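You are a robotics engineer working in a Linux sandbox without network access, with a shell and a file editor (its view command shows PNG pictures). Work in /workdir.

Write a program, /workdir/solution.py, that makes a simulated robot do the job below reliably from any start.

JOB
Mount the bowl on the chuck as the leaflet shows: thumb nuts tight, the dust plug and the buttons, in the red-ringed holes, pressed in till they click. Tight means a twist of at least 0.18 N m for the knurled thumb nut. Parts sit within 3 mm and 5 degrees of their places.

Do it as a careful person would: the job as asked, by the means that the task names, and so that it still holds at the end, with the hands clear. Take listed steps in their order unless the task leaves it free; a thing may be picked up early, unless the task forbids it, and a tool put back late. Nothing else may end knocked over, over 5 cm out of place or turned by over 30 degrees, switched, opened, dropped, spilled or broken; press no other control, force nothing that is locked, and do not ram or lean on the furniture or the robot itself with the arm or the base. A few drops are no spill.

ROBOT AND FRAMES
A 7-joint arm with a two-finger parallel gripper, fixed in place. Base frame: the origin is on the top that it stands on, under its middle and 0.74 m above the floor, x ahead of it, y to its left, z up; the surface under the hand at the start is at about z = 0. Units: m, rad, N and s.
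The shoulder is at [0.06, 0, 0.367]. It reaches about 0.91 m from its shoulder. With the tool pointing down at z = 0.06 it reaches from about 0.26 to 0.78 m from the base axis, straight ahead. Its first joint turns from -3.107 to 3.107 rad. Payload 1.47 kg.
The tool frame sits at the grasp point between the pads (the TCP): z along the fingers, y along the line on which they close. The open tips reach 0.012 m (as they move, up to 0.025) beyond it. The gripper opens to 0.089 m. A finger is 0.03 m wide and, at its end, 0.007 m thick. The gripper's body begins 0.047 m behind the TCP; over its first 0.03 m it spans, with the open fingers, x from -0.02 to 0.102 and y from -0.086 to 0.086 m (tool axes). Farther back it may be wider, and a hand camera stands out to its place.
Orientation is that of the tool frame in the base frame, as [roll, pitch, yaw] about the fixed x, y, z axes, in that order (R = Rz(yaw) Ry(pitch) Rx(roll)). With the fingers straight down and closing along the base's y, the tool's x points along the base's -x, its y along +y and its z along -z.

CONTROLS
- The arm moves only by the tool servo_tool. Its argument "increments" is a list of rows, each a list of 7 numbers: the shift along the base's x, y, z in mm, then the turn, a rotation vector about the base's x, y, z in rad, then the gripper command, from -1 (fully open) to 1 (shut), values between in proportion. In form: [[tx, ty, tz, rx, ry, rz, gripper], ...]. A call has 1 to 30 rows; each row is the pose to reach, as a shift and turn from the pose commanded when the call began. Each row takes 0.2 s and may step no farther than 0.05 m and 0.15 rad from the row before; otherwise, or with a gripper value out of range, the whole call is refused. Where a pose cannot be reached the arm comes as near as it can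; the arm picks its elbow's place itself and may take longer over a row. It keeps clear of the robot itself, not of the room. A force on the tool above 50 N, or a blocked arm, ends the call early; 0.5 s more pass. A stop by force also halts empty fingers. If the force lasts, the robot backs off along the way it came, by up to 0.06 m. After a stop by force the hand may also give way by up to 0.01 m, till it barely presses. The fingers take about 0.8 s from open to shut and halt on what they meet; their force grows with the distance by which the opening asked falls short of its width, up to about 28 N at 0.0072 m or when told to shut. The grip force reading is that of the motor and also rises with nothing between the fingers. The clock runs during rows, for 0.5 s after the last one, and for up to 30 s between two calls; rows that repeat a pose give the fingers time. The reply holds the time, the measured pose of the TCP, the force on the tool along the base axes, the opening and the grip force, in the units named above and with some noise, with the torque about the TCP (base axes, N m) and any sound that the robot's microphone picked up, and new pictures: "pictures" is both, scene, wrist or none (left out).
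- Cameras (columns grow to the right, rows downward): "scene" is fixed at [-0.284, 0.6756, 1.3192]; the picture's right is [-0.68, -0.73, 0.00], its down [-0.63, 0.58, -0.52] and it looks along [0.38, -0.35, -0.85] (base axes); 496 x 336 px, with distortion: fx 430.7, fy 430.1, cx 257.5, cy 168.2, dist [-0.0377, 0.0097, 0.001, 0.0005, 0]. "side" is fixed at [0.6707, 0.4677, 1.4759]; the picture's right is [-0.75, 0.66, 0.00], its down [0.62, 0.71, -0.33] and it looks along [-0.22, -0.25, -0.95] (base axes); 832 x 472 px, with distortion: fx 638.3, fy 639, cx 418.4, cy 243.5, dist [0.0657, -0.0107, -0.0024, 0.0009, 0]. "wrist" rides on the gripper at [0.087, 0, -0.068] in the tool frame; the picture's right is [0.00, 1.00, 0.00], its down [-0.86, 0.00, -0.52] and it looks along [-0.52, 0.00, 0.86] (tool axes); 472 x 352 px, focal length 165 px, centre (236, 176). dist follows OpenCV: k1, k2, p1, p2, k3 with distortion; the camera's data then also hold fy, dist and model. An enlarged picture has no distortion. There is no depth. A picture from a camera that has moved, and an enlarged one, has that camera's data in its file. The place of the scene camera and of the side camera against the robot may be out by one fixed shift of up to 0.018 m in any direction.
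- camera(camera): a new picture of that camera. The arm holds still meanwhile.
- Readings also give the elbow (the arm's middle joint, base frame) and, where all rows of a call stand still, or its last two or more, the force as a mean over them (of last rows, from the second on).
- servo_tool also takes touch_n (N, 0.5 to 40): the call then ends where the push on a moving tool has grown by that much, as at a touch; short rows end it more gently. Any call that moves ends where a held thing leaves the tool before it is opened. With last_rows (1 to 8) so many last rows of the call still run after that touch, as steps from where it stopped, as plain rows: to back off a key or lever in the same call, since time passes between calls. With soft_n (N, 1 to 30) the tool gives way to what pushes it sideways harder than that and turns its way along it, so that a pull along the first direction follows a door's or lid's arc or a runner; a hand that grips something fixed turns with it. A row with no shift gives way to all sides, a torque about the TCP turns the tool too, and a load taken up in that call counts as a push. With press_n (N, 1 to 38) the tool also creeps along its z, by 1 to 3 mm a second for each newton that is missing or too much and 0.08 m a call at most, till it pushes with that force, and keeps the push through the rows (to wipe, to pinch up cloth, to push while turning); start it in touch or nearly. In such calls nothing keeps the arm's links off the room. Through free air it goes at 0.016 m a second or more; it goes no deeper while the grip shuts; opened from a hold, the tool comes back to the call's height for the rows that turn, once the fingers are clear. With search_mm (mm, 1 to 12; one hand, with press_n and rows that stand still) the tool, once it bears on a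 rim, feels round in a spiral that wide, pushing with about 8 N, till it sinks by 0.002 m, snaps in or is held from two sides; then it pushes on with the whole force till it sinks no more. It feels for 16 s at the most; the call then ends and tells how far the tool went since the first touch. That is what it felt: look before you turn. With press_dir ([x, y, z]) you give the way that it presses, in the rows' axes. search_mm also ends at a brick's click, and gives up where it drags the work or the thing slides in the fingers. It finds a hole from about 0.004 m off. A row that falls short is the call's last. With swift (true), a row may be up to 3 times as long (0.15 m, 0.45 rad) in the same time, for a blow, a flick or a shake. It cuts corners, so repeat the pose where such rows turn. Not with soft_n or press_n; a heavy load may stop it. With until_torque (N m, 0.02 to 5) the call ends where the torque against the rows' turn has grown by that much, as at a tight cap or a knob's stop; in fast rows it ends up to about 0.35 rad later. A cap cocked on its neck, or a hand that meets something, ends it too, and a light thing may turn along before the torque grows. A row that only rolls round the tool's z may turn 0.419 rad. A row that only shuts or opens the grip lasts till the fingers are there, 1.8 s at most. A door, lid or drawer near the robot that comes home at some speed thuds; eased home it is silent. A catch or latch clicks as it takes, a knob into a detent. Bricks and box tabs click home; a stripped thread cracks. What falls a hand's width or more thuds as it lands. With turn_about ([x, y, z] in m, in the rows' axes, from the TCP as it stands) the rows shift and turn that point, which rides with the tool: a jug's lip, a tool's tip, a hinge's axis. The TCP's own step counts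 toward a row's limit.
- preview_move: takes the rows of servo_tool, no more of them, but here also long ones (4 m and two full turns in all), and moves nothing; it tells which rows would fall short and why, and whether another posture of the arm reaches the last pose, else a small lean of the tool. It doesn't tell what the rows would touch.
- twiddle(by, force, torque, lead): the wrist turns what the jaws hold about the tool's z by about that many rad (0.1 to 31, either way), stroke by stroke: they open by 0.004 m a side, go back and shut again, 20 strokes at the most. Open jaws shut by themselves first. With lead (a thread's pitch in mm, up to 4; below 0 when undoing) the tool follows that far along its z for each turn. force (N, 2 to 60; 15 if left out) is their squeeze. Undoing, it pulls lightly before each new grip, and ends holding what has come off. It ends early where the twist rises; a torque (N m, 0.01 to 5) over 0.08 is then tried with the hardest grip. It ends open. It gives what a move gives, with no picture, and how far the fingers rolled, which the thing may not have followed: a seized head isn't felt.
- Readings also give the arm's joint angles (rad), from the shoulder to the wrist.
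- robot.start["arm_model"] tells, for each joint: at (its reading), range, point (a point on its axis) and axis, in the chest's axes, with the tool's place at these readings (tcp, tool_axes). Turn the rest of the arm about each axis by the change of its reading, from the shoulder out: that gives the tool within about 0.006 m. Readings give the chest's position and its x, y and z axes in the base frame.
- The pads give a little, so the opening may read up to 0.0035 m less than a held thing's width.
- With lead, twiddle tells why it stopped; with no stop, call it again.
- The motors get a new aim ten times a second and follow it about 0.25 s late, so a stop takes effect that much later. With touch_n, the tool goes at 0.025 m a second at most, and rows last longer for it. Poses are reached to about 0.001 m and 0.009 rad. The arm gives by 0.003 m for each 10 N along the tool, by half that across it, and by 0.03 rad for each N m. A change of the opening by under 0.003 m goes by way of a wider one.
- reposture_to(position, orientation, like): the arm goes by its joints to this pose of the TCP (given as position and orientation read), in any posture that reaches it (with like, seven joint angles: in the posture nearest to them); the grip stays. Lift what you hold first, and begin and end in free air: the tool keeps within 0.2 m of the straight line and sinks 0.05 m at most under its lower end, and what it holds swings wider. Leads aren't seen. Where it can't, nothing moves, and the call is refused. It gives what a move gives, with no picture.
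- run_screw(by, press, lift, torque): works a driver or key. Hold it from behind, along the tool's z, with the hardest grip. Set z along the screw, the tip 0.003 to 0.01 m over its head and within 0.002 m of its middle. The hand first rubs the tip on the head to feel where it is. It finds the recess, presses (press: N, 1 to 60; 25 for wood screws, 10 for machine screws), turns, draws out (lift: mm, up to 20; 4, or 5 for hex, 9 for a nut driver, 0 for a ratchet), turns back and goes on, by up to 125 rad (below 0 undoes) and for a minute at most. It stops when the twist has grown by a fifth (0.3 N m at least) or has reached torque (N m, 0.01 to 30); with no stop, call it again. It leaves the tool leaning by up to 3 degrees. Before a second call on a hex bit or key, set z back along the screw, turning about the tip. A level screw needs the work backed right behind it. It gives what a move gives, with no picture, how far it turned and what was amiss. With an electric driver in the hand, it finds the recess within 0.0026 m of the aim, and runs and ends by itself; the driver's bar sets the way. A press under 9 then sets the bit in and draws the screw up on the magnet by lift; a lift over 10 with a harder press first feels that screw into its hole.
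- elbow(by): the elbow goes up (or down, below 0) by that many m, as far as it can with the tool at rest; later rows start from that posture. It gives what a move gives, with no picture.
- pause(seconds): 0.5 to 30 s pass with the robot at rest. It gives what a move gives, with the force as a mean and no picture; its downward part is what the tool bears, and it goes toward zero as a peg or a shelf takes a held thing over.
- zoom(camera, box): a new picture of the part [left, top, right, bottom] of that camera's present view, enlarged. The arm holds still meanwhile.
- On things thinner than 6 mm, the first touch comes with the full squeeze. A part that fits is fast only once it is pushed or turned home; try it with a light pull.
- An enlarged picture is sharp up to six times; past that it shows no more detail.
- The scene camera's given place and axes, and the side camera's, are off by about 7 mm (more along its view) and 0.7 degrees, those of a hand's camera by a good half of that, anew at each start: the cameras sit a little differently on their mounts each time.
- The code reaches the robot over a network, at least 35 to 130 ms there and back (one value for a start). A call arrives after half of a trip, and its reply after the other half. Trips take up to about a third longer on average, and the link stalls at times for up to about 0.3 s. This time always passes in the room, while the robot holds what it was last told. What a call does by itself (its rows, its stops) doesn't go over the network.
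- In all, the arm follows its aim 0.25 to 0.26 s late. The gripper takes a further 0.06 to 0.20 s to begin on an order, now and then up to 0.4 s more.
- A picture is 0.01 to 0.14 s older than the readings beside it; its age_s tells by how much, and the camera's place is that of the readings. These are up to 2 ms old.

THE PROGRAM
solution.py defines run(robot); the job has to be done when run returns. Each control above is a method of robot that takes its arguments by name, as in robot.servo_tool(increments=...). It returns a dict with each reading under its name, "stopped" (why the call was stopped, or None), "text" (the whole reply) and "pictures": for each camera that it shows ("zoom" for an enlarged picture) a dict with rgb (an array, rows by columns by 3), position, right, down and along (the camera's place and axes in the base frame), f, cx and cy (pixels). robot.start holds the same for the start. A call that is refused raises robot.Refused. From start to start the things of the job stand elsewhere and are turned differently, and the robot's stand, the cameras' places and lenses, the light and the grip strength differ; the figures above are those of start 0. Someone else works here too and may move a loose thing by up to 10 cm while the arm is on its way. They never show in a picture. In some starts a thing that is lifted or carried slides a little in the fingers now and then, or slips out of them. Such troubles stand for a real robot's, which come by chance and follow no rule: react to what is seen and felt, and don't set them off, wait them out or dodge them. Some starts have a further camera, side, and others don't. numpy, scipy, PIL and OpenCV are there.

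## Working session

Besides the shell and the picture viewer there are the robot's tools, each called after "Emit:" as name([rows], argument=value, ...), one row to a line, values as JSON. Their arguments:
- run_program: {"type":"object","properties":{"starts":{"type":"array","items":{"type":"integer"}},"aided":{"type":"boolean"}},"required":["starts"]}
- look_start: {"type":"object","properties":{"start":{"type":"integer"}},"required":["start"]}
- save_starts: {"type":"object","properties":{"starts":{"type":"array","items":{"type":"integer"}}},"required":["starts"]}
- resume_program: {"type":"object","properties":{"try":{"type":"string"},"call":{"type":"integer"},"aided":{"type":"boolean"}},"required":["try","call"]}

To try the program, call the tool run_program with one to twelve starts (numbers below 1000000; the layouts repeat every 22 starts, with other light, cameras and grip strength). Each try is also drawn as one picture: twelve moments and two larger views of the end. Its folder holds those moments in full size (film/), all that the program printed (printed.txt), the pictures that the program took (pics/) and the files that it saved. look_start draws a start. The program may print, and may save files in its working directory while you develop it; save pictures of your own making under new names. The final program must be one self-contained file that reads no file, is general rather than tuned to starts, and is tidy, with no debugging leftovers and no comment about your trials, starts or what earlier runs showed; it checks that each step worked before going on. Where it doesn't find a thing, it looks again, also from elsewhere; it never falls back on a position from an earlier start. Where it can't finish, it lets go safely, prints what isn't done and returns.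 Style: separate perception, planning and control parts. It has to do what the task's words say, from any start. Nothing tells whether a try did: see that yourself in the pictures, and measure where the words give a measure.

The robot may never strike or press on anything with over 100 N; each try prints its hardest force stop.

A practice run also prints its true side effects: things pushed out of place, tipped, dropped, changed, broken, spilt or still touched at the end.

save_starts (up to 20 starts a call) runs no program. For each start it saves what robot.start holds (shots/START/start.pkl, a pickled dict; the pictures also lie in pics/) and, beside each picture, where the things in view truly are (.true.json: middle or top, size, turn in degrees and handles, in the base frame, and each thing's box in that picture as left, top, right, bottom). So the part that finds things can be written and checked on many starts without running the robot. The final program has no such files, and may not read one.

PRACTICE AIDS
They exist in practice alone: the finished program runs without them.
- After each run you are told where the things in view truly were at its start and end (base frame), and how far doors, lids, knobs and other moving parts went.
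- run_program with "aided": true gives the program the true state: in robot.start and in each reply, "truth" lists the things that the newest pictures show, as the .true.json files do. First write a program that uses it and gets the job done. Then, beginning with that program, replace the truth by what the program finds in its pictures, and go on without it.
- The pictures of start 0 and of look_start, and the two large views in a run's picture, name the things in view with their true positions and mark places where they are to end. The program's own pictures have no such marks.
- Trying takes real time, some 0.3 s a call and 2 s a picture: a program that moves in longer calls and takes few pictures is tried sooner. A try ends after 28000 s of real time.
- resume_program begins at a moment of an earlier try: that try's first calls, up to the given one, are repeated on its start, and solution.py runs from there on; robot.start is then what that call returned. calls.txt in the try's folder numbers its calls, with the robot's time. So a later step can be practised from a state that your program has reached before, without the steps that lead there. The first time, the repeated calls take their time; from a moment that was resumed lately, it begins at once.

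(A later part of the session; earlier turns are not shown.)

```bash
cd /workdir && cat src/a_shapes.py src/b_view.py
```

```text
"""Mount the bowl on the chuck as the leaflet shows.

The order of work is: dust plug, four jaws, four thumb nuts, eight buttons, bowl.
The file has four parts: shapes, perception, planning and control.
Poses are 4 x 4 matrices in the base frame; units are m, rad and N.
"""
import functools
import itertools
from dataclasses import dataclass, replace

import cv2
import numpy as np
from scipy.optimize import least_squares
from scipy.spatial.transform import Rotation

# =============================================================================
# Shapes: poses, solids, and the measures of the robot and of the parts
# =============================================================================

UP = np.array([0.0, 0.0, 1.0])


def pose(position=(0, 0, 0), rotvec=(0, 0, 0)):
    matrix = np.eye(4)
    matrix[:3, :3] = Rotation.from_rotvec(np.array(rotvec, float)).as_matrix()
    matrix[:3, 3] = position
    return matrix


def shift(x=0.0, y=0.0, z=0.0):
    return pose((x, y, z))


def spin(angle):
    return pose(rotvec=(0, 0, angle))


def pitch(angle):
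    return pose(rotvec=(0, angle, 0))


def apply(matrix, points):
    return np.asarray(points, float) @ matrix[:3, :3].T + matrix[:3, 3]


def wrap(angle):
    return (angle + np.pi) % (2 * np.pi) - np.pi


def polar(radius, angle):
    return np.stack([radius * np.cos(angle), radius * np.sin(angle)], -1)


def bearing(vector):
    return np.arctan2(vector[1], vector[0])


def pose_gap(start, goal):
    """Shift and rotation vector, in base axes, that lead from one pose to another."""
    turn = Rotation.from_matrix(goal[:3, :3] @ start[:3, :3].T).as_rotvec()
    return goal[:3, 3] - start[:3, 3], turn


def tool_down(heading, tilt=0.0):
    """Fingers down with the camera's side at `heading`; `tilt` swings the tips that way."""
    return spin(heading) @ pitch(-tilt) @ np.diag([1.0, -1.0, -1.0, 1.0])


def lathe(*profile):
    """Points on the circles of a turned shape, given as (radius, z) pairs."""
    angles = np.linspace(0, 2 * np.pi, 32, endpoint=False)
    return np.vstack([np.c_[polar(radius, angles), np.full(32, z)] for radius, z in profile])


def prism(corners, height):
    return np.array([(x, y, z) for x, y in corners for z in (0, height)])


class Solid:
    """A box (three half sizes) or a cylinder along its z (radius and half length)."""

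    def __init__(self, frame, half):
        self.frame, self.half = frame, np.array(half, float)
        self.inverse = np.linalg.inv(frame)
        self.top = frame[2, 3] + np.abs(frame[2, :3]) @ (half if len(half) == 3 else (half[0], *half))

    def distance(self, points):
        x, y, z = np.abs(self.inverse[:3, :3] @ np.reshape(points, (-1, 3)).T + self.inverse[:3, 3:])
        local = (x, y, z) if len(self.half) == 3 else (np.sqrt(x * x + y * y), z)
        beyond = np.array(local) - self.half[:, None]
        distance = np.sqrt((np.maximum(beyond, 0) ** 2).sum(0)) + np.minimum(beyond.max(0), 0)
        return distance.reshape(np.shape(points)[:-1])

    def outline(self):
        """Points whose convex hull is the solid, close enough together to be clipped."""
        if len(self.half) == 2:
            heights = np.linspace(-self.half[1], self.half[1], int(self.half[1] / 0.02) + 2)
            return apply(self.frame, lathe(*[(self.half[0], z) for z in heights]))
        ticks = [np.linspace(-half, half, int(half / 0.02) + 2) for half in self.half]
        return apply(self.frame, list(itertools.product(*ticks)))


def box(frame, low, high):
    low, high = np.array(low), np.array(high)
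    return Solid(frame @ shift(*(low + high) / 2), (high - low) / 2)


def cylinder(frame, radius, bottom, top):
    return Solid(frame @ shift(z=(bottom + top) / 2), (radius, (top - bottom) / 2))


# The robot.
ARM_FOOT = np.array([0.06, 0.0])
FULL_OPENING = 0.0889
PAD_HALF_WIDTH = 0.015
CAMERA_ON_TOOL = np.array([0.087, 0.0, -0.068])
STAND = [
    box(shift(), (-0.137, -0.131, 0.06), (0.136, 0.216, 0.10)),
    cylinder(shift(), 0.125, 0.0, 0.06),
    cylinder(shift(*ARM_FOOT), 0.064, 0.10, 0.13),
    cylinder(shift(*ARM_FOOT), 0.052, 0.10, 0.28),
    cylinder(shift(-0.105, 0.18), 0.04, 0.10, 0.13),
    cylinder(shift(-0.105, 0.18), 0.023, 0.10, 0.82),
    cylinder(shift(-0.095, 0.18), 0.07, 0.80, 0.93),
]
# Balls that cover the arm when it points straight up: link, x, y, z, radius.
ARM_BALLS = np.array([
    (0, 0.06, 0, 0.30, 0.05), (0, 0.06, 0, 0.367, 0.056),
    (1, 0.06, 0.08, 0.367, 0.055), (1, 0.06, 0.08, 0.43, 0.05), (1, 0.06, 0.06, 0.485, 0.05),
    (1, 0.06, 0.01, 0.52, 0.05), (1, 0.06, 0, 0.57, 0.047),
    (2, 0.075, 0.01, 0.61, 0.05), (2, 0.1125, 0.025, 0.66, 0.052),
    (3, 0.1125, -0.075, 0.66, 0.056), (3, 0.08, -0.08, 0.71, 0.052),
    (3, 0.045, -0.055, 0.755, 0.05), (3, 0.035, 0, 0.785, 0.045), (3, 0.035, 0, 0.83, 0.043),
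    (4, 0.035, -0.01, 0.875, 0.04), (4, 0.035, -0.04, 0.915, 0.035),
    (4, 0.035, -0.055, 0.96, 0.035), (4, 0.035, -0.04, 1.0, 0.047),
    (5, 0.035, 0.02, 1.0, 0.05), (5, -0.041, 0, 0.99, 0.05), (5, -0.041, 0, 1.05, 0.047),
    (6, -0.041, 0, 1.09, 0.045),
])


def tip_reach(opening):
    """How far the fingertips stand beyond the TCP at this opening."""
    return 0.055 * np.sqrt(1 - ((opening - 0.018) / 0.11) ** 2) - 0.0299


def hand_balls(opening):
    """Balls (x, y, z, radius) that cover the gripper and its camera, in the tool frame."""
    tip, balls = tip_reach(opening), []
    for side in (-1, 1):
        for back, thick in ((0, 0.007), (0.008, 0.007), (0.016, 0.012), (0.026, 0.013), (0.038, 0.014)):
            for x, y in itertools.product(np.linspace(-PAD_HALF_WIDTH, PAD_HALF_WIDTH, 4), (0, thick)):
                balls.append((x, side * (opening / 2 + y), tip - back, 0))
        balls.append((0, side * (opening / 2 + 0.014), tip - 0.048, 0.015))
        balls.append((0, side * (opening / 2 + 0.028), tip - 0.064, 0.016))
        balls.append((0, side * (opening / 4 + 0.034), tip / 2 - 0.075, 0.017))
        balls.append((0, side * 0.02, -0.067, 0.022))
        balls.append((0, side * 0.022, -0.10, 0.034))
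    balls += [(0, 0, -0.13, 0.04), (0.055, 0, -0.11, 0.022)]
    balls += [(x, y, z, 0.014) for x, z in ((0.075, -0.066), (0.094, -0.08), (0.085, -0.095))
              for y in (-0.011, 0.011)]
    return np.array(balls)


def hand_pieces(opening):
    """Convex sets of points that cover what the hand camera sees of the gripper."""
    balls, cube = hand_balls(opening), np.array(list(itertools.product((-1, 1), repeat=3)))
    corners = balls[:, None, :3] + np.maximum(0.85 * balls[:, None, 3:], 0.0015) * cube
    fingers = [corners[(balls[:, 3] == 0) & (side * balls[:, 1] > 0)].reshape(-1, 3) for side in (-1, 1)]
    return fingers + list(corners[(balls[:, 3] > 0) & (balls[:, 0] == 0)])


# The chuck, about its middle on the table, with x along a slide.
BOARD_RADIUS, BOARD_TOP = 0.125, 0.0167
SCREW_CIRCLE, SCREW_HEAD = 0.110, 0.004
CHUCK_FACE, SLIDE_TOP, JAW_TOP = 0.080, 0.088, 0.098
PIN_AT, STUD_AT, STUD_TOP = 0.024, 0.046, 0.110


def chuck_solids(frame):
    """The chuck without any of the loose parts."""
    solids = [cylinder(frame, BOARD_RADIUS, 0, BOARD_TOP), cylinder(frame, 0.058, 0, CHUCK_FACE)]
    for quarter in range(4):
        slide = frame @ spin(quarter * np.pi / 2)
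        solids += [box(slide, (0.017, -0.011, 0.07), (0.063, 0.011, SLIDE_TOP)),
                   cylinder(slide @ shift(STUD_AT), 0.004, SLIDE_TOP, STUD_TOP),
                   cylinder(slide @ shift(0.108), 0.011, 0, SLIDE_TOP)]
    return solids


LEAFLET_WIDTH = 0.45


def leaflet_solids(frame):
    """The tent card; its frame lies in the middle of the front foot, with x leading into it."""
    half = LEAFLET_WIDTH / 2 + 0.01
    return [box(frame @ pitch(0.55), (0, -half, 0), (0.06, half, 0.32)),
            box(frame, (0.11, -half, 0), (0.22, half, 0.17))]


@dataclass(eq=False)
class Kind:
    """A sort of loose thing. Its frame has z up as it is to be mounted, and z = 0 at its foot."""

    name: str
    count: int
    surface: str
    pieces: list                  # convex sets of points
    width: float = 0.0            # between the fingers
    tips_at: float = 0.0          # height of the fingertips in the grasp
    leans: tuple = (0.0,)         # tilts of the tool with which it can be mounted
    is_round: bool = True
    topples: bool = False
    taper: float = 0.0            # slope of its side

    @property
    def height(self):
        return max(piece[:, 2].max() for piece in self.pieces)

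    @property
    def radius(self):
        return max(np.linalg.norm(piece[:, :2], axis=1).max() for piece in self.pieces)

    def rest(self, stance):
        """Its pose over the spot where it rests; lying, its top points along x."""
        if stance == "upright":
            return shift()
        if stance == "inverted":
            return shift(z=self.height) @ pitch(np.pi)
        lying = pitch(np.pi / 2 - self.taper) @ shift(z=-self.pieces[-1][:, 2].mean())
        return shift(z=-apply(lying, self.pieces[-1])[:, 2].min()) @ lying

    def solids(self, frame):
        if self.is_round:
            return [cylinder(frame, piece[:, 0].max(), piece[:, 2].min(), piece[:, 2].max())
                    for piece in self.pieces]
        return [box(frame, piece.min(0), piece.max(0)) for piece in self.pieces]


# A jaw's frame lies at the middle of its outline, with x from the tongue outward.
JAW_AT = 0.069
JAW_HOLES = np.r_[[(PIN_AT, 0), (STUD_AT, 0)],
                  [polar(radius, side * np.pi / 8) for radius in (0.0895, 0.0735, 0.1055) for side in (-1, 1)]]
JAW_HOLES = np.c_[JAW_HOLES - (JAW_AT, 0), np.full(8, 0.010)]
RED_HOLES = JAW_HOLES[2:4]
JAW_TONGUE = np.array([(0.016, -0.011), (0.02, -0.015), (0.06, -0.015), (0.06, 0.015), (0.02, 0.015), (0.016, 0.011)])
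JAW_PLATE = np.r_[[(0.06, 0.0436), (0.06, -0.0436)], polar(0.122, np.radians(np.arange(-36, 37, 9)))]

PLUG_STEM, BUTTON_PIN, RING_RADIUS = 0.012, 0.009, 0.00625
LEANS = (0.0, 0.2, -0.2, 0.35, -0.35, 0.5)
PLUG = Kind("dust plug", 1, "red", width=0.025, tips_at=0.025, leans=LEANS, topples=True, pieces=[
    lathe((0.0075, 0), (0.0088, 0.002), (0.0088, 0.012)), lathe((0.0125, 0.012), (0.0125, 0.040))])
JAW = Kind("jaw", 4, "steel", width=0.030, tips_at=0.002, leans=LEANS[:5], is_round=False, pieces=[
    prism(JAW_TONGUE - (JAW_AT, 0), 0.010), prism(JAW_PLATE - (JAW_AT, 0), 0.010)])
NUT = Kind("thumb nut", 4, "brass", width=0.026, tips_at=0.005, topples=True, pieces=[
    lathe((0.013, 0), (0.013, 0.018))])
BUTTON = Kind("button", 8, "black", width=0.0185, tips_at=0.0135, leans=LEANS, topples=True, taper=0.05, pieces=[
    lathe((0.002, 0), (0.003, 0.001), (0.003, 0.009)),
    lathe((0.0086, 0.009), (0.0088, 0.012), (0.0095, 0.0265), (0.008, 0.029))])
BOWL = Kind("bowl", 1, "cherry", width=0.050, tips_at=0.0605, leans=LEANS, pieces=[
    lathe((0.078, 0), (0.0772, 0.015), (0.0705, 0.03)), lathe((0.0705, 0.03), (0.055, 0.046)),
    lathe((0.055, 0.046), (0.025, 0.059)), lathe((0.025, 0.059), (0.025, 0.070))])
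PEG_BOARD = Kind("peg board", 1, "wood", is_round=False, pieces=[
    prism(itertools.product((-0.128, 0.128), (-0.048, 0.048)), 0.018)])
KINDS = (PLUG, JAW, NUT, BUTTON, BOWL, PEG_BOARD)


@dataclass(eq=False)
class Thing:
    """A loose thing as last seen: the spot where it rests, and how."""

    kind: Kind
    spot: np.ndarray
    stance: str = "upright"
    blur: float = 1.0             # size of a pixel at the thing, in the picture that placed it
    failures: int = 0
    moves: int = 0                # how often it was put elsewhere without being turned

    @property
    def frame(self):
        return self.spot @ self.kind.rest(self.stance)

    @property
    def middle(self):
        return apply(self.frame, (0, 0, self.kind.height / 2))

    def adopt(self, sighting):
        self.spot, self.stance, self.blur = sighting.spot, sighting.stance, sighting.blur

    def pieces(self):
        return [apply(self.frame, piece) for piece in self.kind.pieces]

    def solids(self):
        return self.kind.solids(self.frame)


def seats_on(chuck):
    """Every part where it belongs on the chuck, in the leaflet's order."""
    slides = [chuck @ spin(quarter * np.pi / 2) for quarter in range(4)]
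    jaws = [slide @ shift(JAW_AT, 0, SLIDE_TOP) for slide in slides]
    return ([Thing(PLUG, chuck @ shift(z=CHUCK_FACE - PLUG_STEM))]
            + [Thing(JAW, jaw) for jaw in jaws]
            + [Thing(NUT, slide @ shift(STUD_AT, 0, JAW_TOP)) for slide in slides]
            + [Thing(BUTTON, jaw @ shift(*hole - BUTTON_PIN * UP)) for jaw in jaws for hole in RED_HOLES]
            + [Thing(BOWL, chuck @ shift(z=JAW_TOP))])


# =============================================================================
# Perception: pictures, the table, the chuck and the loose parts
# =============================================================================

PURPLE = np.array([0.13, 0.09])  # log(red / green) and log(blue / green) of the table in white light


class View:
    """One picture with its camera, and its colours as they would be in white light.

    Pixel coordinates count from the picture's corner, not from the first pixel's middle."""

    def __init__(self, picture, cast=None):
        rgb = np.asarray(picture["rgb"], np.uint8)
        self.focal = np.array([picture["f"], picture.get("fy", picture["f"])], float)
        self.centre = np.array([picture["cx"], picture["cy"]], float)
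        if picture.get("dist") is not None:
            lens = np.diag([*self.focal, 1])
            lens[:2, 2] = self.centre - 0.5
            rgb = cv2.undistort(rgb, lens, np.array(picture["dist"], float))
        axes = np.array([picture["right"], picture["down"], picture["along"]], float).T
        self.given = pose(picture["position"], Rotation.from_matrix(axes).as_rotvec())
        self.frame = self.given
        self.rgb = rgb
        self.size = np.array(rgb.shape[1::-1])
        logs = np.log(cv2.GaussianBlur(rgb.astype(np.float32), (0, 0), 1.0) + 4)
        tint, light = logs[..., [0, 2]] - logs[..., 1:2], logs.mean(2)
        if cast is None:
            purple = (tint.sum(2) > 0.14) & (np.abs(tint - PURPLE).max(2) < 0.2) & (light > 3.6)
            cast = np.median(tint[purple], 0) - PURPLE if purple.any() else np.zeros(2)
        self.cast = cast
        red, blue = np.moveaxis(tint - cast.astype(np.float32), -1, 0)
        purplish = red + 0.5 * blue > 0.085
        self.table = purplish & (blue > -0.1) & (red > 0.05) & (red < 0.36)
        self.light = light - np.median(light[self.table] if self.table.mean() > 0.02 else 4.4)
        grey = ~purplish & (blue > -0.27) & (red > -0.12)
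        yellow, brass = (blue < -0.33) & (red < 0.3 - 0.6 * blue), red < -0.36 * blue
        self.surfaces = {
            "black": grey & (self.light < -0.28),
            "steel": grey & (self.light > -0.28),
            "red": (red > 0.5) & ~yellow,
            "brass": yellow & brass,
            "wood": yellow & ~brass & (red < 0.4),
            "cherry": yellow & ~brass & (red > 0.37),
        }
        self.red, self.blue = red, blue
        self.hand = []
        self.hidden = np.zeros(light.shape, bool)

    @property
    def position(self):
        return self.frame[:3, 3]

    def project(self, points, frame=None):
        frame = self.frame if frame is None else frame
        local = (np.asarray(points, float) - frame[:3, 3]) @ frame[:3, :3]
        return self.centre + self.focal * local[..., :2] / np.maximum(local[..., 2:], 1e-3)

    def rays(self, pixels):
        flat = (np.asarray(pixels, float) - self.centre) / self.focal
        return flat @ self.frame[:3, :2].T + self.frame[:3, 2]

    def on_level(self, pixels, height):
        """Where the pixels' rays meet the level plane at this height."""
        rays = self.rays(pixels)
        return self.position + rays * (height - self.position[2]) / np.minimum(rays[..., 2:], -1e-6)

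    def depth(self, points):
        return (points - self.position) @ self.frame[:3, 2]

    def pixel_size(self, point):
        """The width of a pixel at this point."""
        return self.depth(point) / self.focal[0]

    def shows(self, point, border=0.0):
        pixel = self.project(point)
        return self.depth(point) > 0.02 and (pixel > border).all() and (pixel < self.size - border).all()

    def silhouette(self, pieces):
        """The mask of pixels that these convex sets of points cover."""
        outlines = [self.project(piece[self.depth(piece) > 0.015]) - 0.5 for piece in pieces]
        return fill(self.table.shape, outlines) > 0.5

    def sample(self, image, points, outside=0.0):
        """The image's values where a two-dimensional array of points shows."""
        pixels = np.clip(self.project(points) - 0.5, -1e4, 1e4).astype(np.float32)
        return cv2.remap(image.astype(np.float32), pixels, None, cv2.INTER_LINEAR, borderValue=outside)


def fill(shape, outlines):
    """A picture that is 1 within the convex hulls of the given sets of pixels, else 0."""
    canvas = np.zeros(shape, np.uint8)
    for outline in outlines:
        if len(outline) > 2:
            hull = cv2.convexHull(np.round(np.clip(outline, -2e4, 2e4) * 16).astype(np.int32))
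            cv2.fillConvexPoly(canvas, hull, 1, cv2.LINE_8, 4)
    return canvas.astype(np.float32)


def peak_offset(scores, row, column):
    """The fraction of a cell, as (columns, rows), by which the scores' true peak lies off this cell."""
    around = np.pad(scores, 1, "reflect")[row:row + 3, column:column + 3]
    return np.array([(a - c) / (2 * (a - 2 * b + c) - 1e-9) for a, b, c in (around[1], around[:, 1])])


def level_grid(frame, half, step):
    """A square array of points in the frame's xy plane; rows follow y, columns x."""
    ticks = np.arange(-round(half / step), round(half / step) + 1) * step
    x, y = np.meshgrid(ticks, ticks)
    return apply(frame, np.stack([x, y, np.zeros_like(x)], -1))


def blobs(mask, least=1):
    """The connected parts of a mask that have at least so many pixels."""
    count, labels, stats, _ = cv2.connectedComponentsWithStats(mask.astype(np.uint8))
    return [labels == label for label in range(1, count) if stats[label, cv2.CC_STAT_AREA] >= least]


def opened(mask, size):
    kernel = cv2.getStructuringElement(cv2.MORPH_ELLIPSE, (size, size))
    return cv2.morphologyEx(mask.astype(np.uint8), cv2.MORPH_OPEN, kernel) > 0


def widened(mask, pixels):
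    return cv2.dilate(mask.astype(np.uint8), np.ones((2 * pixels + 1, 2 * pixels + 1))) > 0


class TableMap:
    """Where the pictures have shown the bare table top, and the outline that this gives."""

    STEP = 0.005

    def __init__(self, views):
        self.points = level_grid(shift(0.2, 0), 1.0, self.STEP)
        self.bare = np.zeros(self.points.shape[:2], bool)
        for view in views:
            self.note(view)
        patches = self.points[np.any(blobs(self.bare, 400), 0)][:, :2].astype(np.float32)
        self.outline = cv2.boxPoints(cv2.minAreaRect(patches)).astype(float)

    def note(self, view):
        self.bare |= opened(view.sample(view.table, self.points) > 0.5, 5)

    def edges(self):
        """The outline's sides as (outward normal, offset)."""
        sides = []
        for first, second in zip(self.outline, np.roll(self.outline, 1, 0)):
            normal = (first + second) / 2 - self.outline.mean(0)
            normal /= np.linalg.norm(normal)
            sides.append((normal, normal @ first))
        return sides

    def walls(self):
        """The sides that must not be crossed: all but the one at which the robot stands."""
        return sorted(self.edges(), key=lambda side: side[1] - side[0] @ ARM_FOOT)[1:]

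    def inside(self, points):
        """How far within the outline the points lie."""
        return np.min([offset - np.asarray(points)[..., :2] @ normal for normal, offset in self.edges()], 0)
```

```bash
cd /workdir && cat src/b_view2.py src/c_plan.py
```

```text
def spots(view, image, frame, radius, leeway, least=0.6):
    """Round spots, in which the image is higher than around them, in the frame's xy plane.

    Gives (likeness, middle) of those within the leeway of the frame's origin, the best first."""
    step, margin = radius / 8, 13
    points = level_grid(frame, leeway + margin * step, step)
    ticks = np.arange(-margin, margin + 1)
    disc = np.clip((9 - np.hypot(*np.meshgrid(ticks, ticks))) / 2, 0, 1).astype(np.float32)
    likeness = cv2.matchTemplate(view.sample(image, points), disc, cv2.TM_CCOEFF_NORMED)
    shown = view.sample(~view.hidden, points) > 0.99
    shown = cv2.erode(shown.astype(np.uint8), np.ones((19, 19)))[margin:-margin, margin:-margin] > 0
    peaks = (likeness == cv2.dilate(likeness, np.ones((9, 9)))) & (likeness > least) & shown
    found = []
    for row, column in np.argwhere(peaks[1:-1, 1:-1]) + 1:
        offset = peak_offset(likeness, row, column) * step
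        found.append((likeness[row, column], points[row + margin, column + margin] + frame[:3, :2] @ offset))
    return sorted(found, key=lambda spot: -spot[0])


def find_chuck(views, table):
    """The rough middle of the chuck's round wooden board, or None."""
    points = table.points + BOARD_TOP * UP
    seen = np.sum([view.sample(~view.hidden, points) for view in views], 0)
    wood = np.sum([view.sample(view.surfaces["wood"], points) for view in views], 0)
    wood = wood / np.maximum(seen, 1) * (table.inside(points) > 0)
    radius = np.linalg.norm(level_grid(shift(), 0.16, table.STEP), axis=-1)
    board, around = (radius > 0.07) & (radius < 0.12), (radius > 0.13) & (radius < 0.15)
    score = cv2.filter2D(wood, -1, board / board.sum() - around / around.sum())
    return points[np.unravel_index(score.argmax(), score.shape)][:2] if score.max() > 0.55 else None


def calibrate(views, middle):
    """Fits the chuck's pose and the hand camera's seat to the screw heads on the chuck's board.

    Gives the chuck's frame (x along a slide) and the correction of the camera, or None."""
    sightings = []
    for view in views:
        metal = view.rgb[..., 2].astype(float) - view.rgb[..., 0]
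        for _, point in spots(view, metal, shift(*middle, BOARD_TOP), SCREW_HEAD, 0.13, 0.7):
            if abs(np.linalg.norm(point[:2] - middle) - SCREW_CIRCLE) < 0.016:
                sightings.append((view, view.project(point), bearing(point[:2] - middle)))
    if len(sightings) < 10:
        return None
    angles = np.array([angle for *_, angle in sightings])
    first = np.angle(np.exp(4j * angles).sum()) / 4
    quarters = np.round((angles - first) / (np.pi / 2)) * np.pi / 2

    def misfit(values):
        seat = pose(values[:3], values[3:6])
        heads = np.c_[values[6:8] + polar(SCREW_CIRCLE, values[9] + quarters), np.full(len(angles), values[8])]
        errors = [view.project(head, view.given @ seat) - pixel for (view, pixel, _), head in zip(sightings, heads)]
        return np.r_[np.ravel(errors), values[:6] * 10, (values[8] - BOARD_TOP) * 100]

    fit = least_squares(misfit, [0, 0, 0, 0, 0, 0, *middle, BOARD_TOP, first], loss="cauchy", f_scale=0.5,
                        x_scale=0.001)
    errors = np.linalg.norm(fit.fun[:2 * len(angles)].reshape(-1, 2), axis=1)
    if (errors < 0.8).sum() < 10:
        return None
    return shift(*fit.x[6:8]) @ spin(fit.x[9] - np.pi / 4), pose(fit.x[:3], fit.x[3:6])


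def find_leaflet(views, table):
    """The frame of the leaflet's front foot, or None: paper that hides the table, with bare table round it."""
    paper = np.any([view.sample(view.surfaces["steel"] & ~view.hidden, table.points) > 0.5 for view in views], 0)
    on_table = table.inside(table.points) > 0
    evidence = np.where(table.bare, -1.0, np.where(paper, 1.0, 0.5) * on_table).astype(np.float32)
    grid, best = level_grid(shift(), 0.28, table.STEP), (0.6, None)
    for heading in np.radians(np.arange(0, 360, 2)):
        depth, across, _ = np.moveaxis(np.abs(apply(spin(-heading) @ shift(*-polar(0.08, heading)), grid)), -1, 0)
        front = apply(spin(-heading), grid)[..., 0] < 0.08
        card = (depth < 0.08) & (across < LEAFLET_WIDTH / 2 - 0.005)
        around = (depth < 0.1) & (across < LEAFLET_WIDTH / 2 + 0.015) & front & ~card
        score = cv2.filter2D(evidence, -1, 0.7 * card / card.sum() - 0.3 * around / around.sum())
        score[(table.points[..., :2] - ARM_FOOT) @ polar(1, heading) < 0.3] = -1
        if score.max() > best[0]:
            best = score.max(), shift(*table.points[np.unravel_index(score.argmax(), score.shape)]) @ spin(heading)
    return best[1]


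def fit_silhouette(views, guess, stances, leeway, step):
    """Fits a thing's outline to the views, trying each (stance, heading) near the guess.

    Gives the best Thing and its match: 1 where all that it covers has its colour, -1 on bare table."""
    kind = guess.kind
    centre = guess.spot[:3, 3] + UP * min(kind.height, 0.03) / 2
    half = np.hypot(kind.radius, kind.height / 2) + 0.7 * kind.height
    points = level_grid(shift(*centre), half + leeway, step)
    size, maps = 2 * round(half / step) + 1, []
    for view in views:
        weights = (1.0 * view.surfaces[kind.surface] - view.table) * ~view.hidden
        maps.append(view.sample(weights, points))
    best = (-np.inf,)
    for stance, heading in stances:
        trial = Thing(kind, shift(*guess.spot[:3, 3]) @ spin(heading), stance)
        shadows = [fill((size, size), [(view.on_level(view.project(piece), centre[2]) - centre)[:, :2] / step
                                       + size // 2 for piece in trial.pieces()]) for view in views]
        score = sum(cv2.matchTemplate(weights, shadow, cv2.TM_CCORR) for weights, shadow in zip(maps, shadows))
        score = cv2.GaussianBlur(score, (0, 0), 1.0)
        if score.max() > best[0]:
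            row, column = np.unravel_index(score.argmax(), score.shape)
            moved = ((column, row) + peak_offset(score, row, column) - (len(score) - 1) / 2) * step
            trial.spot = shift(*moved) @ trial.spot
            best = score.max(), trial, score.max() / sum(shadow.sum() for shadow in shadows)
    return best[1:]


def measure(views, guess, leeway, fine=True):
    """Finds the place and the stance of a thing near the guess; gives a Thing and its match."""
    kind = guess.kind
    circle = np.radians(np.arange(0, 360, 10))
    if not kind.is_round:
        stances = [("upright", heading) for heading in circle]
    else:
        stances = [("upright", 0.0)]
        if kind.topples:
            stances += [("lying", heading) for heading in circle[::2]] + [("inverted", 0.0)] * (kind is not NUT)
    step = kind.radius / 25
    thing, match = fit_silhouette(views, guess, stances, leeway, step)
    for spread in (0.17, 0.04) if fine else (0.09,):
        turns = [0] if kind.is_round and thing.stance != "lying" else np.linspace(-spread, spread, 7)
        stances = [(thing.stance, bearing(thing.spot[:, 0]) + turn) for turn in turns]
        thing, match = fit_silhouette(views, thing, stances, 6 * step, min(step / 2, 0.0005) if fine else step)
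    thing.blur = min(view.pixel_size(thing.middle) for view in views)
    return thing, match


def detect(view, table, masked):
    """The loose things that a view shows on the table, outside the masked pixels."""
    things = []
    for kind in KINDS:
        mask = view.surfaces[kind.surface]
        if kind is BUTTON:
            mask = mask | view.surfaces["steel"]
        mask = opened(mask & ~masked, 3)
        count, labels, stats, centres = cv2.connectedComponentsWithStats(mask.astype(np.uint8))
        for label in range(1, count):
            area, pixel = stats[label, cv2.CC_STAT_AREA], centres[label] + 0.5
            point = view.on_level(pixel, kind.height / 2)
            if area < 12 or table.inside(point) < 0.005 or not 0.3 < area / disc_area(view, point, kind) < 4:
                continue
            thing = Thing(kind, shift(*point[:2]), blur=view.pixel_size(point))
            expected, blob = view.silhouette(thing.pieces()).sum(), labels == label
            rim = widened(blob, 4) & ~widened(blob, 2)
            if not (0.4 if kind.topples else 0.6) < area / expected < 2.2 or view.table[rim].mean() < 0.35:
                continue
            if kind is BUTTON and np.median(view.light[blob]) > -0.2:
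                continue
            if not view.shows(point, min(0.8 * kind.radius, 0.03) / thing.blur):
                continue
            if not kind.topples:
                thing, match = measure([view], thing, 0.04, fine=False)
                if match < 0.62:
                    continue
            things.append(thing)
    return things


def disc_area(view, point, kind):
    return np.pi * (0.8 * kind.radius / view.pixel_size(point)) ** 2


class Scene:
    """What is known of the table and of all that stands on it."""

    def __init__(self, table, fixed):
        self.table, self.fixed = table, fixed
        self.things, self.mounted = [], []

    def solids(self, without=None):
        others = [thing for thing in self.things + self.mounted if thing is not without]
        return self.fixed + [solid for thing in others for solid in thing.solids()]

    def loose(self, kind):
        return [thing for thing in self.things if thing.kind is kind]

    def note(self, view):
        """Forgets the things whose place the view shows bare, and adds those that it shows."""
        self.table.note(view)
        self.things = [thing for thing in self.things if bare_share(view, thing) < 0.7]
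        known = self.fixed + [solid for thing in self.mounted for solid in thing.solids()]
        masked = widened(view.hidden, 2) | view.silhouette([solid.outline() for solid in known])
        for new in detect(view, self.table, masked):
            same = [thing for thing in self.loose(new.kind)
                    if np.linalg.norm(thing.spot[:2, 3] - new.spot[:2, 3]) < max(0.018, 0.7 * new.kind.radius)]
            if not same:
                self.things.append(new)
            elif new.blur < same[0].blur:
                same[0].adopt(new)

    def unseen(self):
        """A mask over the table's map: places not seen bare, with no known thing on them."""
        points = self.table.points
        mask = ~self.table.bare & (self.table.inside(points) > 0.01)
        mask &= np.linalg.norm(points[..., :2] - ARM_FOOT, axis=-1) < 0.92
        for solid in self.solids() + STAND:
            mask[mask] = solid.distance(points[mask]) > 0.012
        return opened(mask, 3)


def bare_share(view, thing):
    """How much of the thing's outline shows the bare table; 0 if the view can't tell."""
    if not view.shows(thing.middle, 5) or view.pixel_size(thing.middle) > thing.kind.radius / 4:
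        return 0.0
    outline = view.silhouette(thing.pieces())
    return (view.table & outline & ~view.hidden).sum() / max(outline.sum(), 1)


# =============================================================================
# Planning: postures, clearances, routes and grasps
# =============================================================================

class Chain:
    """Forward and inverse kinematics of the arm, for many postures at once."""

    ROLL_JOINTS = [0, 2, 4, 6]

    def __init__(self, start):
        model, chest = start["arm_model"], np.array(start["chest position"])
        self.low, self.high = np.array(model["range"]).T
        self._describe(np.array(model["axis"]), np.array(model["point"]) + chest)
        tool = shift(*(model["tcp"] + chest))
        tool[:3, :3] = Rotation.from_matrix(np.array(model["tool_axes"]).T).as_matrix()
        upright = self.links(-np.array([model["at"]]))[0]
        self._describe(np.einsum("jab,jb->ja", upright[:, :3, :3], self.axes),
                       np.array([apply(link, point) for link, point in zip(upright, self.points)]))
        self.tool = upright[-1] @ tool

    def _describe(self, axes, points):
        self.axes, self.points = axes / np.linalg.norm(axes, axis=1, keepdims=True), points
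        self.cross = np.cross(np.eye(3), self.axes[:, None])

    def links(self, postures):
        """The motion of each link away from the upright posture: (postures, 7, 4, 4)."""
        angle = postures[:, :, None, None]
        turn = np.eye(3) + np.sin(angle) * self.cross + (1 - np.cos(angle)) * (self.cross @ self.cross)
        motion = np.zeros((len(postures), 7, 4, 4))
        motion[..., :3, :3], motion[..., 3, 3] = turn, 1
        motion[..., :3, 3] = self.points - np.einsum("njab,jb->nja", turn, self.points)
        for joint in range(1, 7):
            motion[:, joint] = motion[:, joint - 1] @ motion[:, joint]
        return motion

    def tool_poses(self, postures):
        return self.links(np.atleast_2d(postures))[:, -1] @ self.tool

    def solve(self, goals, seeds):
        """The postures next to the seeds that reach the goal poses, and which of them do."""
        postures = np.array(seeds, float)
        goals = np.broadcast_to(goals, (len(postures), 4, 4))
        busy = np.arange(len(postures))
        for _ in range(45):
            links = self.links(postures[busy])
            tool = links[:, -1] @ self.tool
            turn = Rotation.from_matrix(goals[busy, :3, :3] @ tool[:, :3, :3].transpose(0, 2, 1))
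            error = np.hstack([goals[busy, :3, 3] - tool[:, :3, 3], 0.3 * turn.as_rotvec()])
            axes = np.einsum("njab,jb->nja", links[..., :3, :3], self.axes)
            points = np.einsum("njab,jb->nja", links[..., :3, :3], self.points) + links[..., :3, 3]
            jacobian = np.concatenate([np.cross(axes, tool[:, None, :3, 3] - points), 0.3 * axes], -1)
            gram = jacobian.transpose(0, 2, 1) @ jacobian + 2e-4 * np.eye(6)
            step = (jacobian @ np.linalg.solve(gram, error[..., None]))[..., 0]
            postures[busy] += step / np.maximum(1, np.abs(step).max(1, keepdims=True) / 0.5)
            busy = busy[np.abs(error).max(1) > 2e-4]
            if not len(busy):
                break
        reached = np.ones(len(postures), bool)
        reached[busy] = False
        return postures, reached

    def room_to_limits(self, postures):
        return np.minimum(postures - self.low, self.high - postures).min(-1)

    def postures_for(self, goals, unusual):
        """Postures within the joint ranges that reach the goals, and the goal of each.

        The usual posture has the elbow over the line to the hand and the wrist not turned over."""
        each = 48 if unusual else 1
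        owners = np.repeat(np.arange(len(goals)), each)
        goals = np.asarray(goals)[owners]
        wrist = (goals[:, :2, 3] - 0.25 * goals[:, :2, 2] - ARM_FOOT).T
        lean = 2.2 * (np.linalg.norm(wrist, axis=0) - 0.4)
        seeds = np.zeros((len(goals), 7))
        seeds[:, 0], seeds[:, 1], seeds[:, 3], seeds[:, 5] = bearing(wrist), lean, 2 - np.maximum(lean, 0), 1
        if unusual:
            seeds += np.random.default_rng(0).uniform(-1, 1, seeds.shape) * (1.6, 1.0, 1.5, 0.5, 3.1, 0, 0)
            seeds[:, 5] = np.cos(seeds[:, 4])
        offset = self.tool_poses(seeds)[:, :3, :3].transpose(0, 2, 1) @ goals[:, :3, :3]
        seeds[:, 6] = np.arctan2(offset[:, 1, 0] - offset[:, 0, 1], offset[:, 0, 0] + offset[:, 1, 1])
        postures, reached = self.solve(goals, seeds)
        postures[:, self.ROLL_JOINTS] = wrap(postures[:, self.ROLL_JOINTS])
        keep = reached & (self.room_to_limits(postures) > 0.06) & (np.abs(postures[:, 2]) < 2)
        return postures[keep], owners[keep]


def carried(tools, balls):
    """The centres of balls that ride on the tool, for each of its poses."""
    return balls[:, :3] @ tools[:, :3, :3].transpose(0, 2, 1) + tools[:, None, :3, 3]


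def lowest(tools, balls):
    return (carried(tools, balls)[..., 2] - balls[:, 3]).min(1)


class Space:
    """The solids of the room, and the room that they leave to the hand and the arm."""

    FAR = 0.03

    def __init__(self, chain, solids, walls):
        self.chain, self.solids, self.walls = chain, solids, walls
        self.links = ARM_BALLS[:, 0].astype(int)

    def _gaps(self, centres, radii, solids):
        """Per row of balls, the least distance to the solids and the walls, up to FAR."""
        gaps = np.full(len(centres), self.FAR)
        middle = centres.mean(1)
        extent = (np.sqrt(((centres - middle[:, None]) ** 2) @ np.ones(3)) + radii).max(1) + self.FAR
        bottom = (centres[..., 2] - radii).min(1) - self.FAR
        for solid in solids:
            near = np.nonzero((solid.distance(middle) < extent) & (solid.top > bottom))[0]
            if len(near):
                gaps[near] = np.minimum(gaps[near], (solid.distance(centres[near]) - radii).min(1))
        for normal, offset in self.walls:
            gaps = np.minimum(gaps, (offset - centres[..., :2] @ normal - radii).min(1))
        return gaps

    def hand_gaps(self, tools, balls):
        """Clearance of balls that ride on the tool from all but the table."""
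        return self._gaps(carried(tools, balls), balls[:, 3], self.solids + STAND)

    def arm_gaps(self, postures, balls):
        """Clearance of the arm's links from the room, the stand and the arm itself."""
        links = self.chain.links(postures)
        motion, radii = links[:, self.links], ARM_BALLS[:, 4]
        centres = np.einsum("nkab,kb->nka", motion[..., :3, :3], ARM_BALLS[:, 1:4]) + motion[..., :3, 3]
        moving, inner, outer = self.links >= 1, self.links <= 1, self.links >= 4
        gaps = self._gaps(centres[:, moving], radii[moving] + 0.01, self.solids)
        gaps = np.minimum(gaps, self._gaps(centres[:, moving], radii[moving], STAND[:3] + STAND[4:]))
        gaps = np.minimum(gaps, self._gaps(centres[:, outer], radii[outer], STAND[3:4]))
        gaps = np.minimum(gaps, (centres[..., 2] - radii).min(1) - 0.005)
        tools, coarse = links[:, -1] @ self.chain.tool, balls[balls[:, 3] > 0]
        ends, sizes = np.concatenate([centres[:, outer], carried(tools, coarse)], 1), np.r_[radii[outer], coarse[:, 3]]
        apart = np.linalg.norm(ends[:, :, None] - centres[:, None, inner], axis=-1)
        return np.minimum(gaps, (apart - sizes[:, None] - radii[inner]).min((1, 2)))

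    def gaps(self, postures, balls):
        """Clearance of the whole robot, with what it holds."""
        tools = self.chain.tool_poses(postures)
        return np.min([self.hand_gaps(tools, balls), lowest(tools, balls), self.arm_gaps(postures, balls)], 0)


class Router:
    """Finds a way through joint space that keeps the robot clear and the hand low."""

    MARGIN = 0.022
    CEILING = 0.5
    LEVERS = np.array([0.6, 0.6, 0.45, 0.5, 0.3, 0.3, 0.13])

    def __init__(self, space, balls, start, goal):
        self.space, self.chain, self.balls = space, space.chain, balls
        self.ends = np.array([start, goal])
        self.end_gaps = space.gaps(self.ends, balls)

    @classmethod
    def length(cls, first, second):
        return np.linalg.norm((first - second) * cls.LEVERS, axis=-1)

    def is_free(self, first, second):
        """Whether the straight way keeps the margin, which may shrink to that of the route's ends."""
        postures = np.linspace(first, second, int(self.length(first, second) / 0.015) + 2)
        if self.chain.tool_poses(postures)[1:-1, 2, 3].max(initial=0) > self.CEILING:
            return False
        asked = self.end_gaps - 0.002 + 0.1 * self.length(postures[:, None], self.ends)
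        asked = np.minimum(self.MARGIN, asked.min(1))
        return all((self.space.gaps(postures[part], self.balls) >= asked[part]).all()
                   for part in (slice(None, None, -5), slice(None)))

    def find(self):
        """The postures to pass, the goal last; None where there is no way."""
        start, goal = self.ends
        if self.is_free(start, goal):
            return self._split([start, goal])
        drawn_in = [np.array([end[0], -0.45, 0, 2.5, 0, np.pi - 2.05, end[6]]) for end in self.ends]
        for middle, level in itertools.product(([], drawn_in), (0.16, 0.22, 0.3, 0.37)):
            tools = self.chain.tool_poses(self.ends)
            tools[:, 2, 3] = np.maximum(tools[:, 2, 3], level)
            raised, reached = self.chain.solve(tools, self.ends)
            usable = reached & (self.chain.room_to_limits(raised) > 0.02)
            first, last = np.where(usable[:, None], raised, self.ends)
            route = [start, first, *middle, last, goal]
            if all(self.is_free(*leg) for leg in zip(route, route[1:])):
                return self._split(self._shorten(route))
        route = self._grow_trees()
        return route and self._split(self._shorten(route))

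    def _shorten(self, route):
        if len(route) <= 2:
            return route
        ahead = next((i for i in range(len(route) - 1, 1, -1) if self.is_free(route[0], route[i])), 1)
        return [route[0]] + self._shorten(route[ahead:])

    def _split(self, route):
        """The route after its start, in legs on which the tool keeps near the straight line."""
        stops = []
        for first, second in zip(route, route[1:]):
            way = self.chain.tool_poses(np.linspace(first, second, 9))[:, :3, 3]
            stray = np.linalg.norm(way - np.linspace(way[0], way[-1], 9), axis=1).max()
            if stray > 0.12 or way[:, 2].min() < min(way[0, 2], way[-1, 2]) - 0.03:
                stops += self._split([first, (first + second) / 2, second])
            else:
                stops.append(second)
        return stops

    def _grow_trees(self):
        """Grows random trees from both ends till they meet."""
        random = np.random.default_rng(0)
        trees = [[[end]] for end in self.ends]
        for attempt in range(700):
            own, other = trees[attempt % 2], trees[1 - attempt % 2]
            aim = self.ends[0] + random.random() * (self.ends[1] - self.ends[0])
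            aim = aim + random.normal(0, 0.3 + attempt / 700, 7)
            aim = np.clip(aim, self.chain.low + 0.06, self.chain.high - 0.06)
            branch = min(own, key=lambda path: self.length(path[-1], aim))
            aim = branch[-1] + (aim - branch[-1]) * min(1, 0.25 / self.length(branch[-1], aim))
            if self.is_free(branch[-1], aim):
                own.append(branch + [aim])
                meeting = min(other, key=lambda path: self.length(path[-1], aim))
                if self.is_free(aim, meeting[-1]):
                    route = own[-1] + meeting[::-1]
                    return route if attempt % 2 == 0 else route[::-1]
        return None
```

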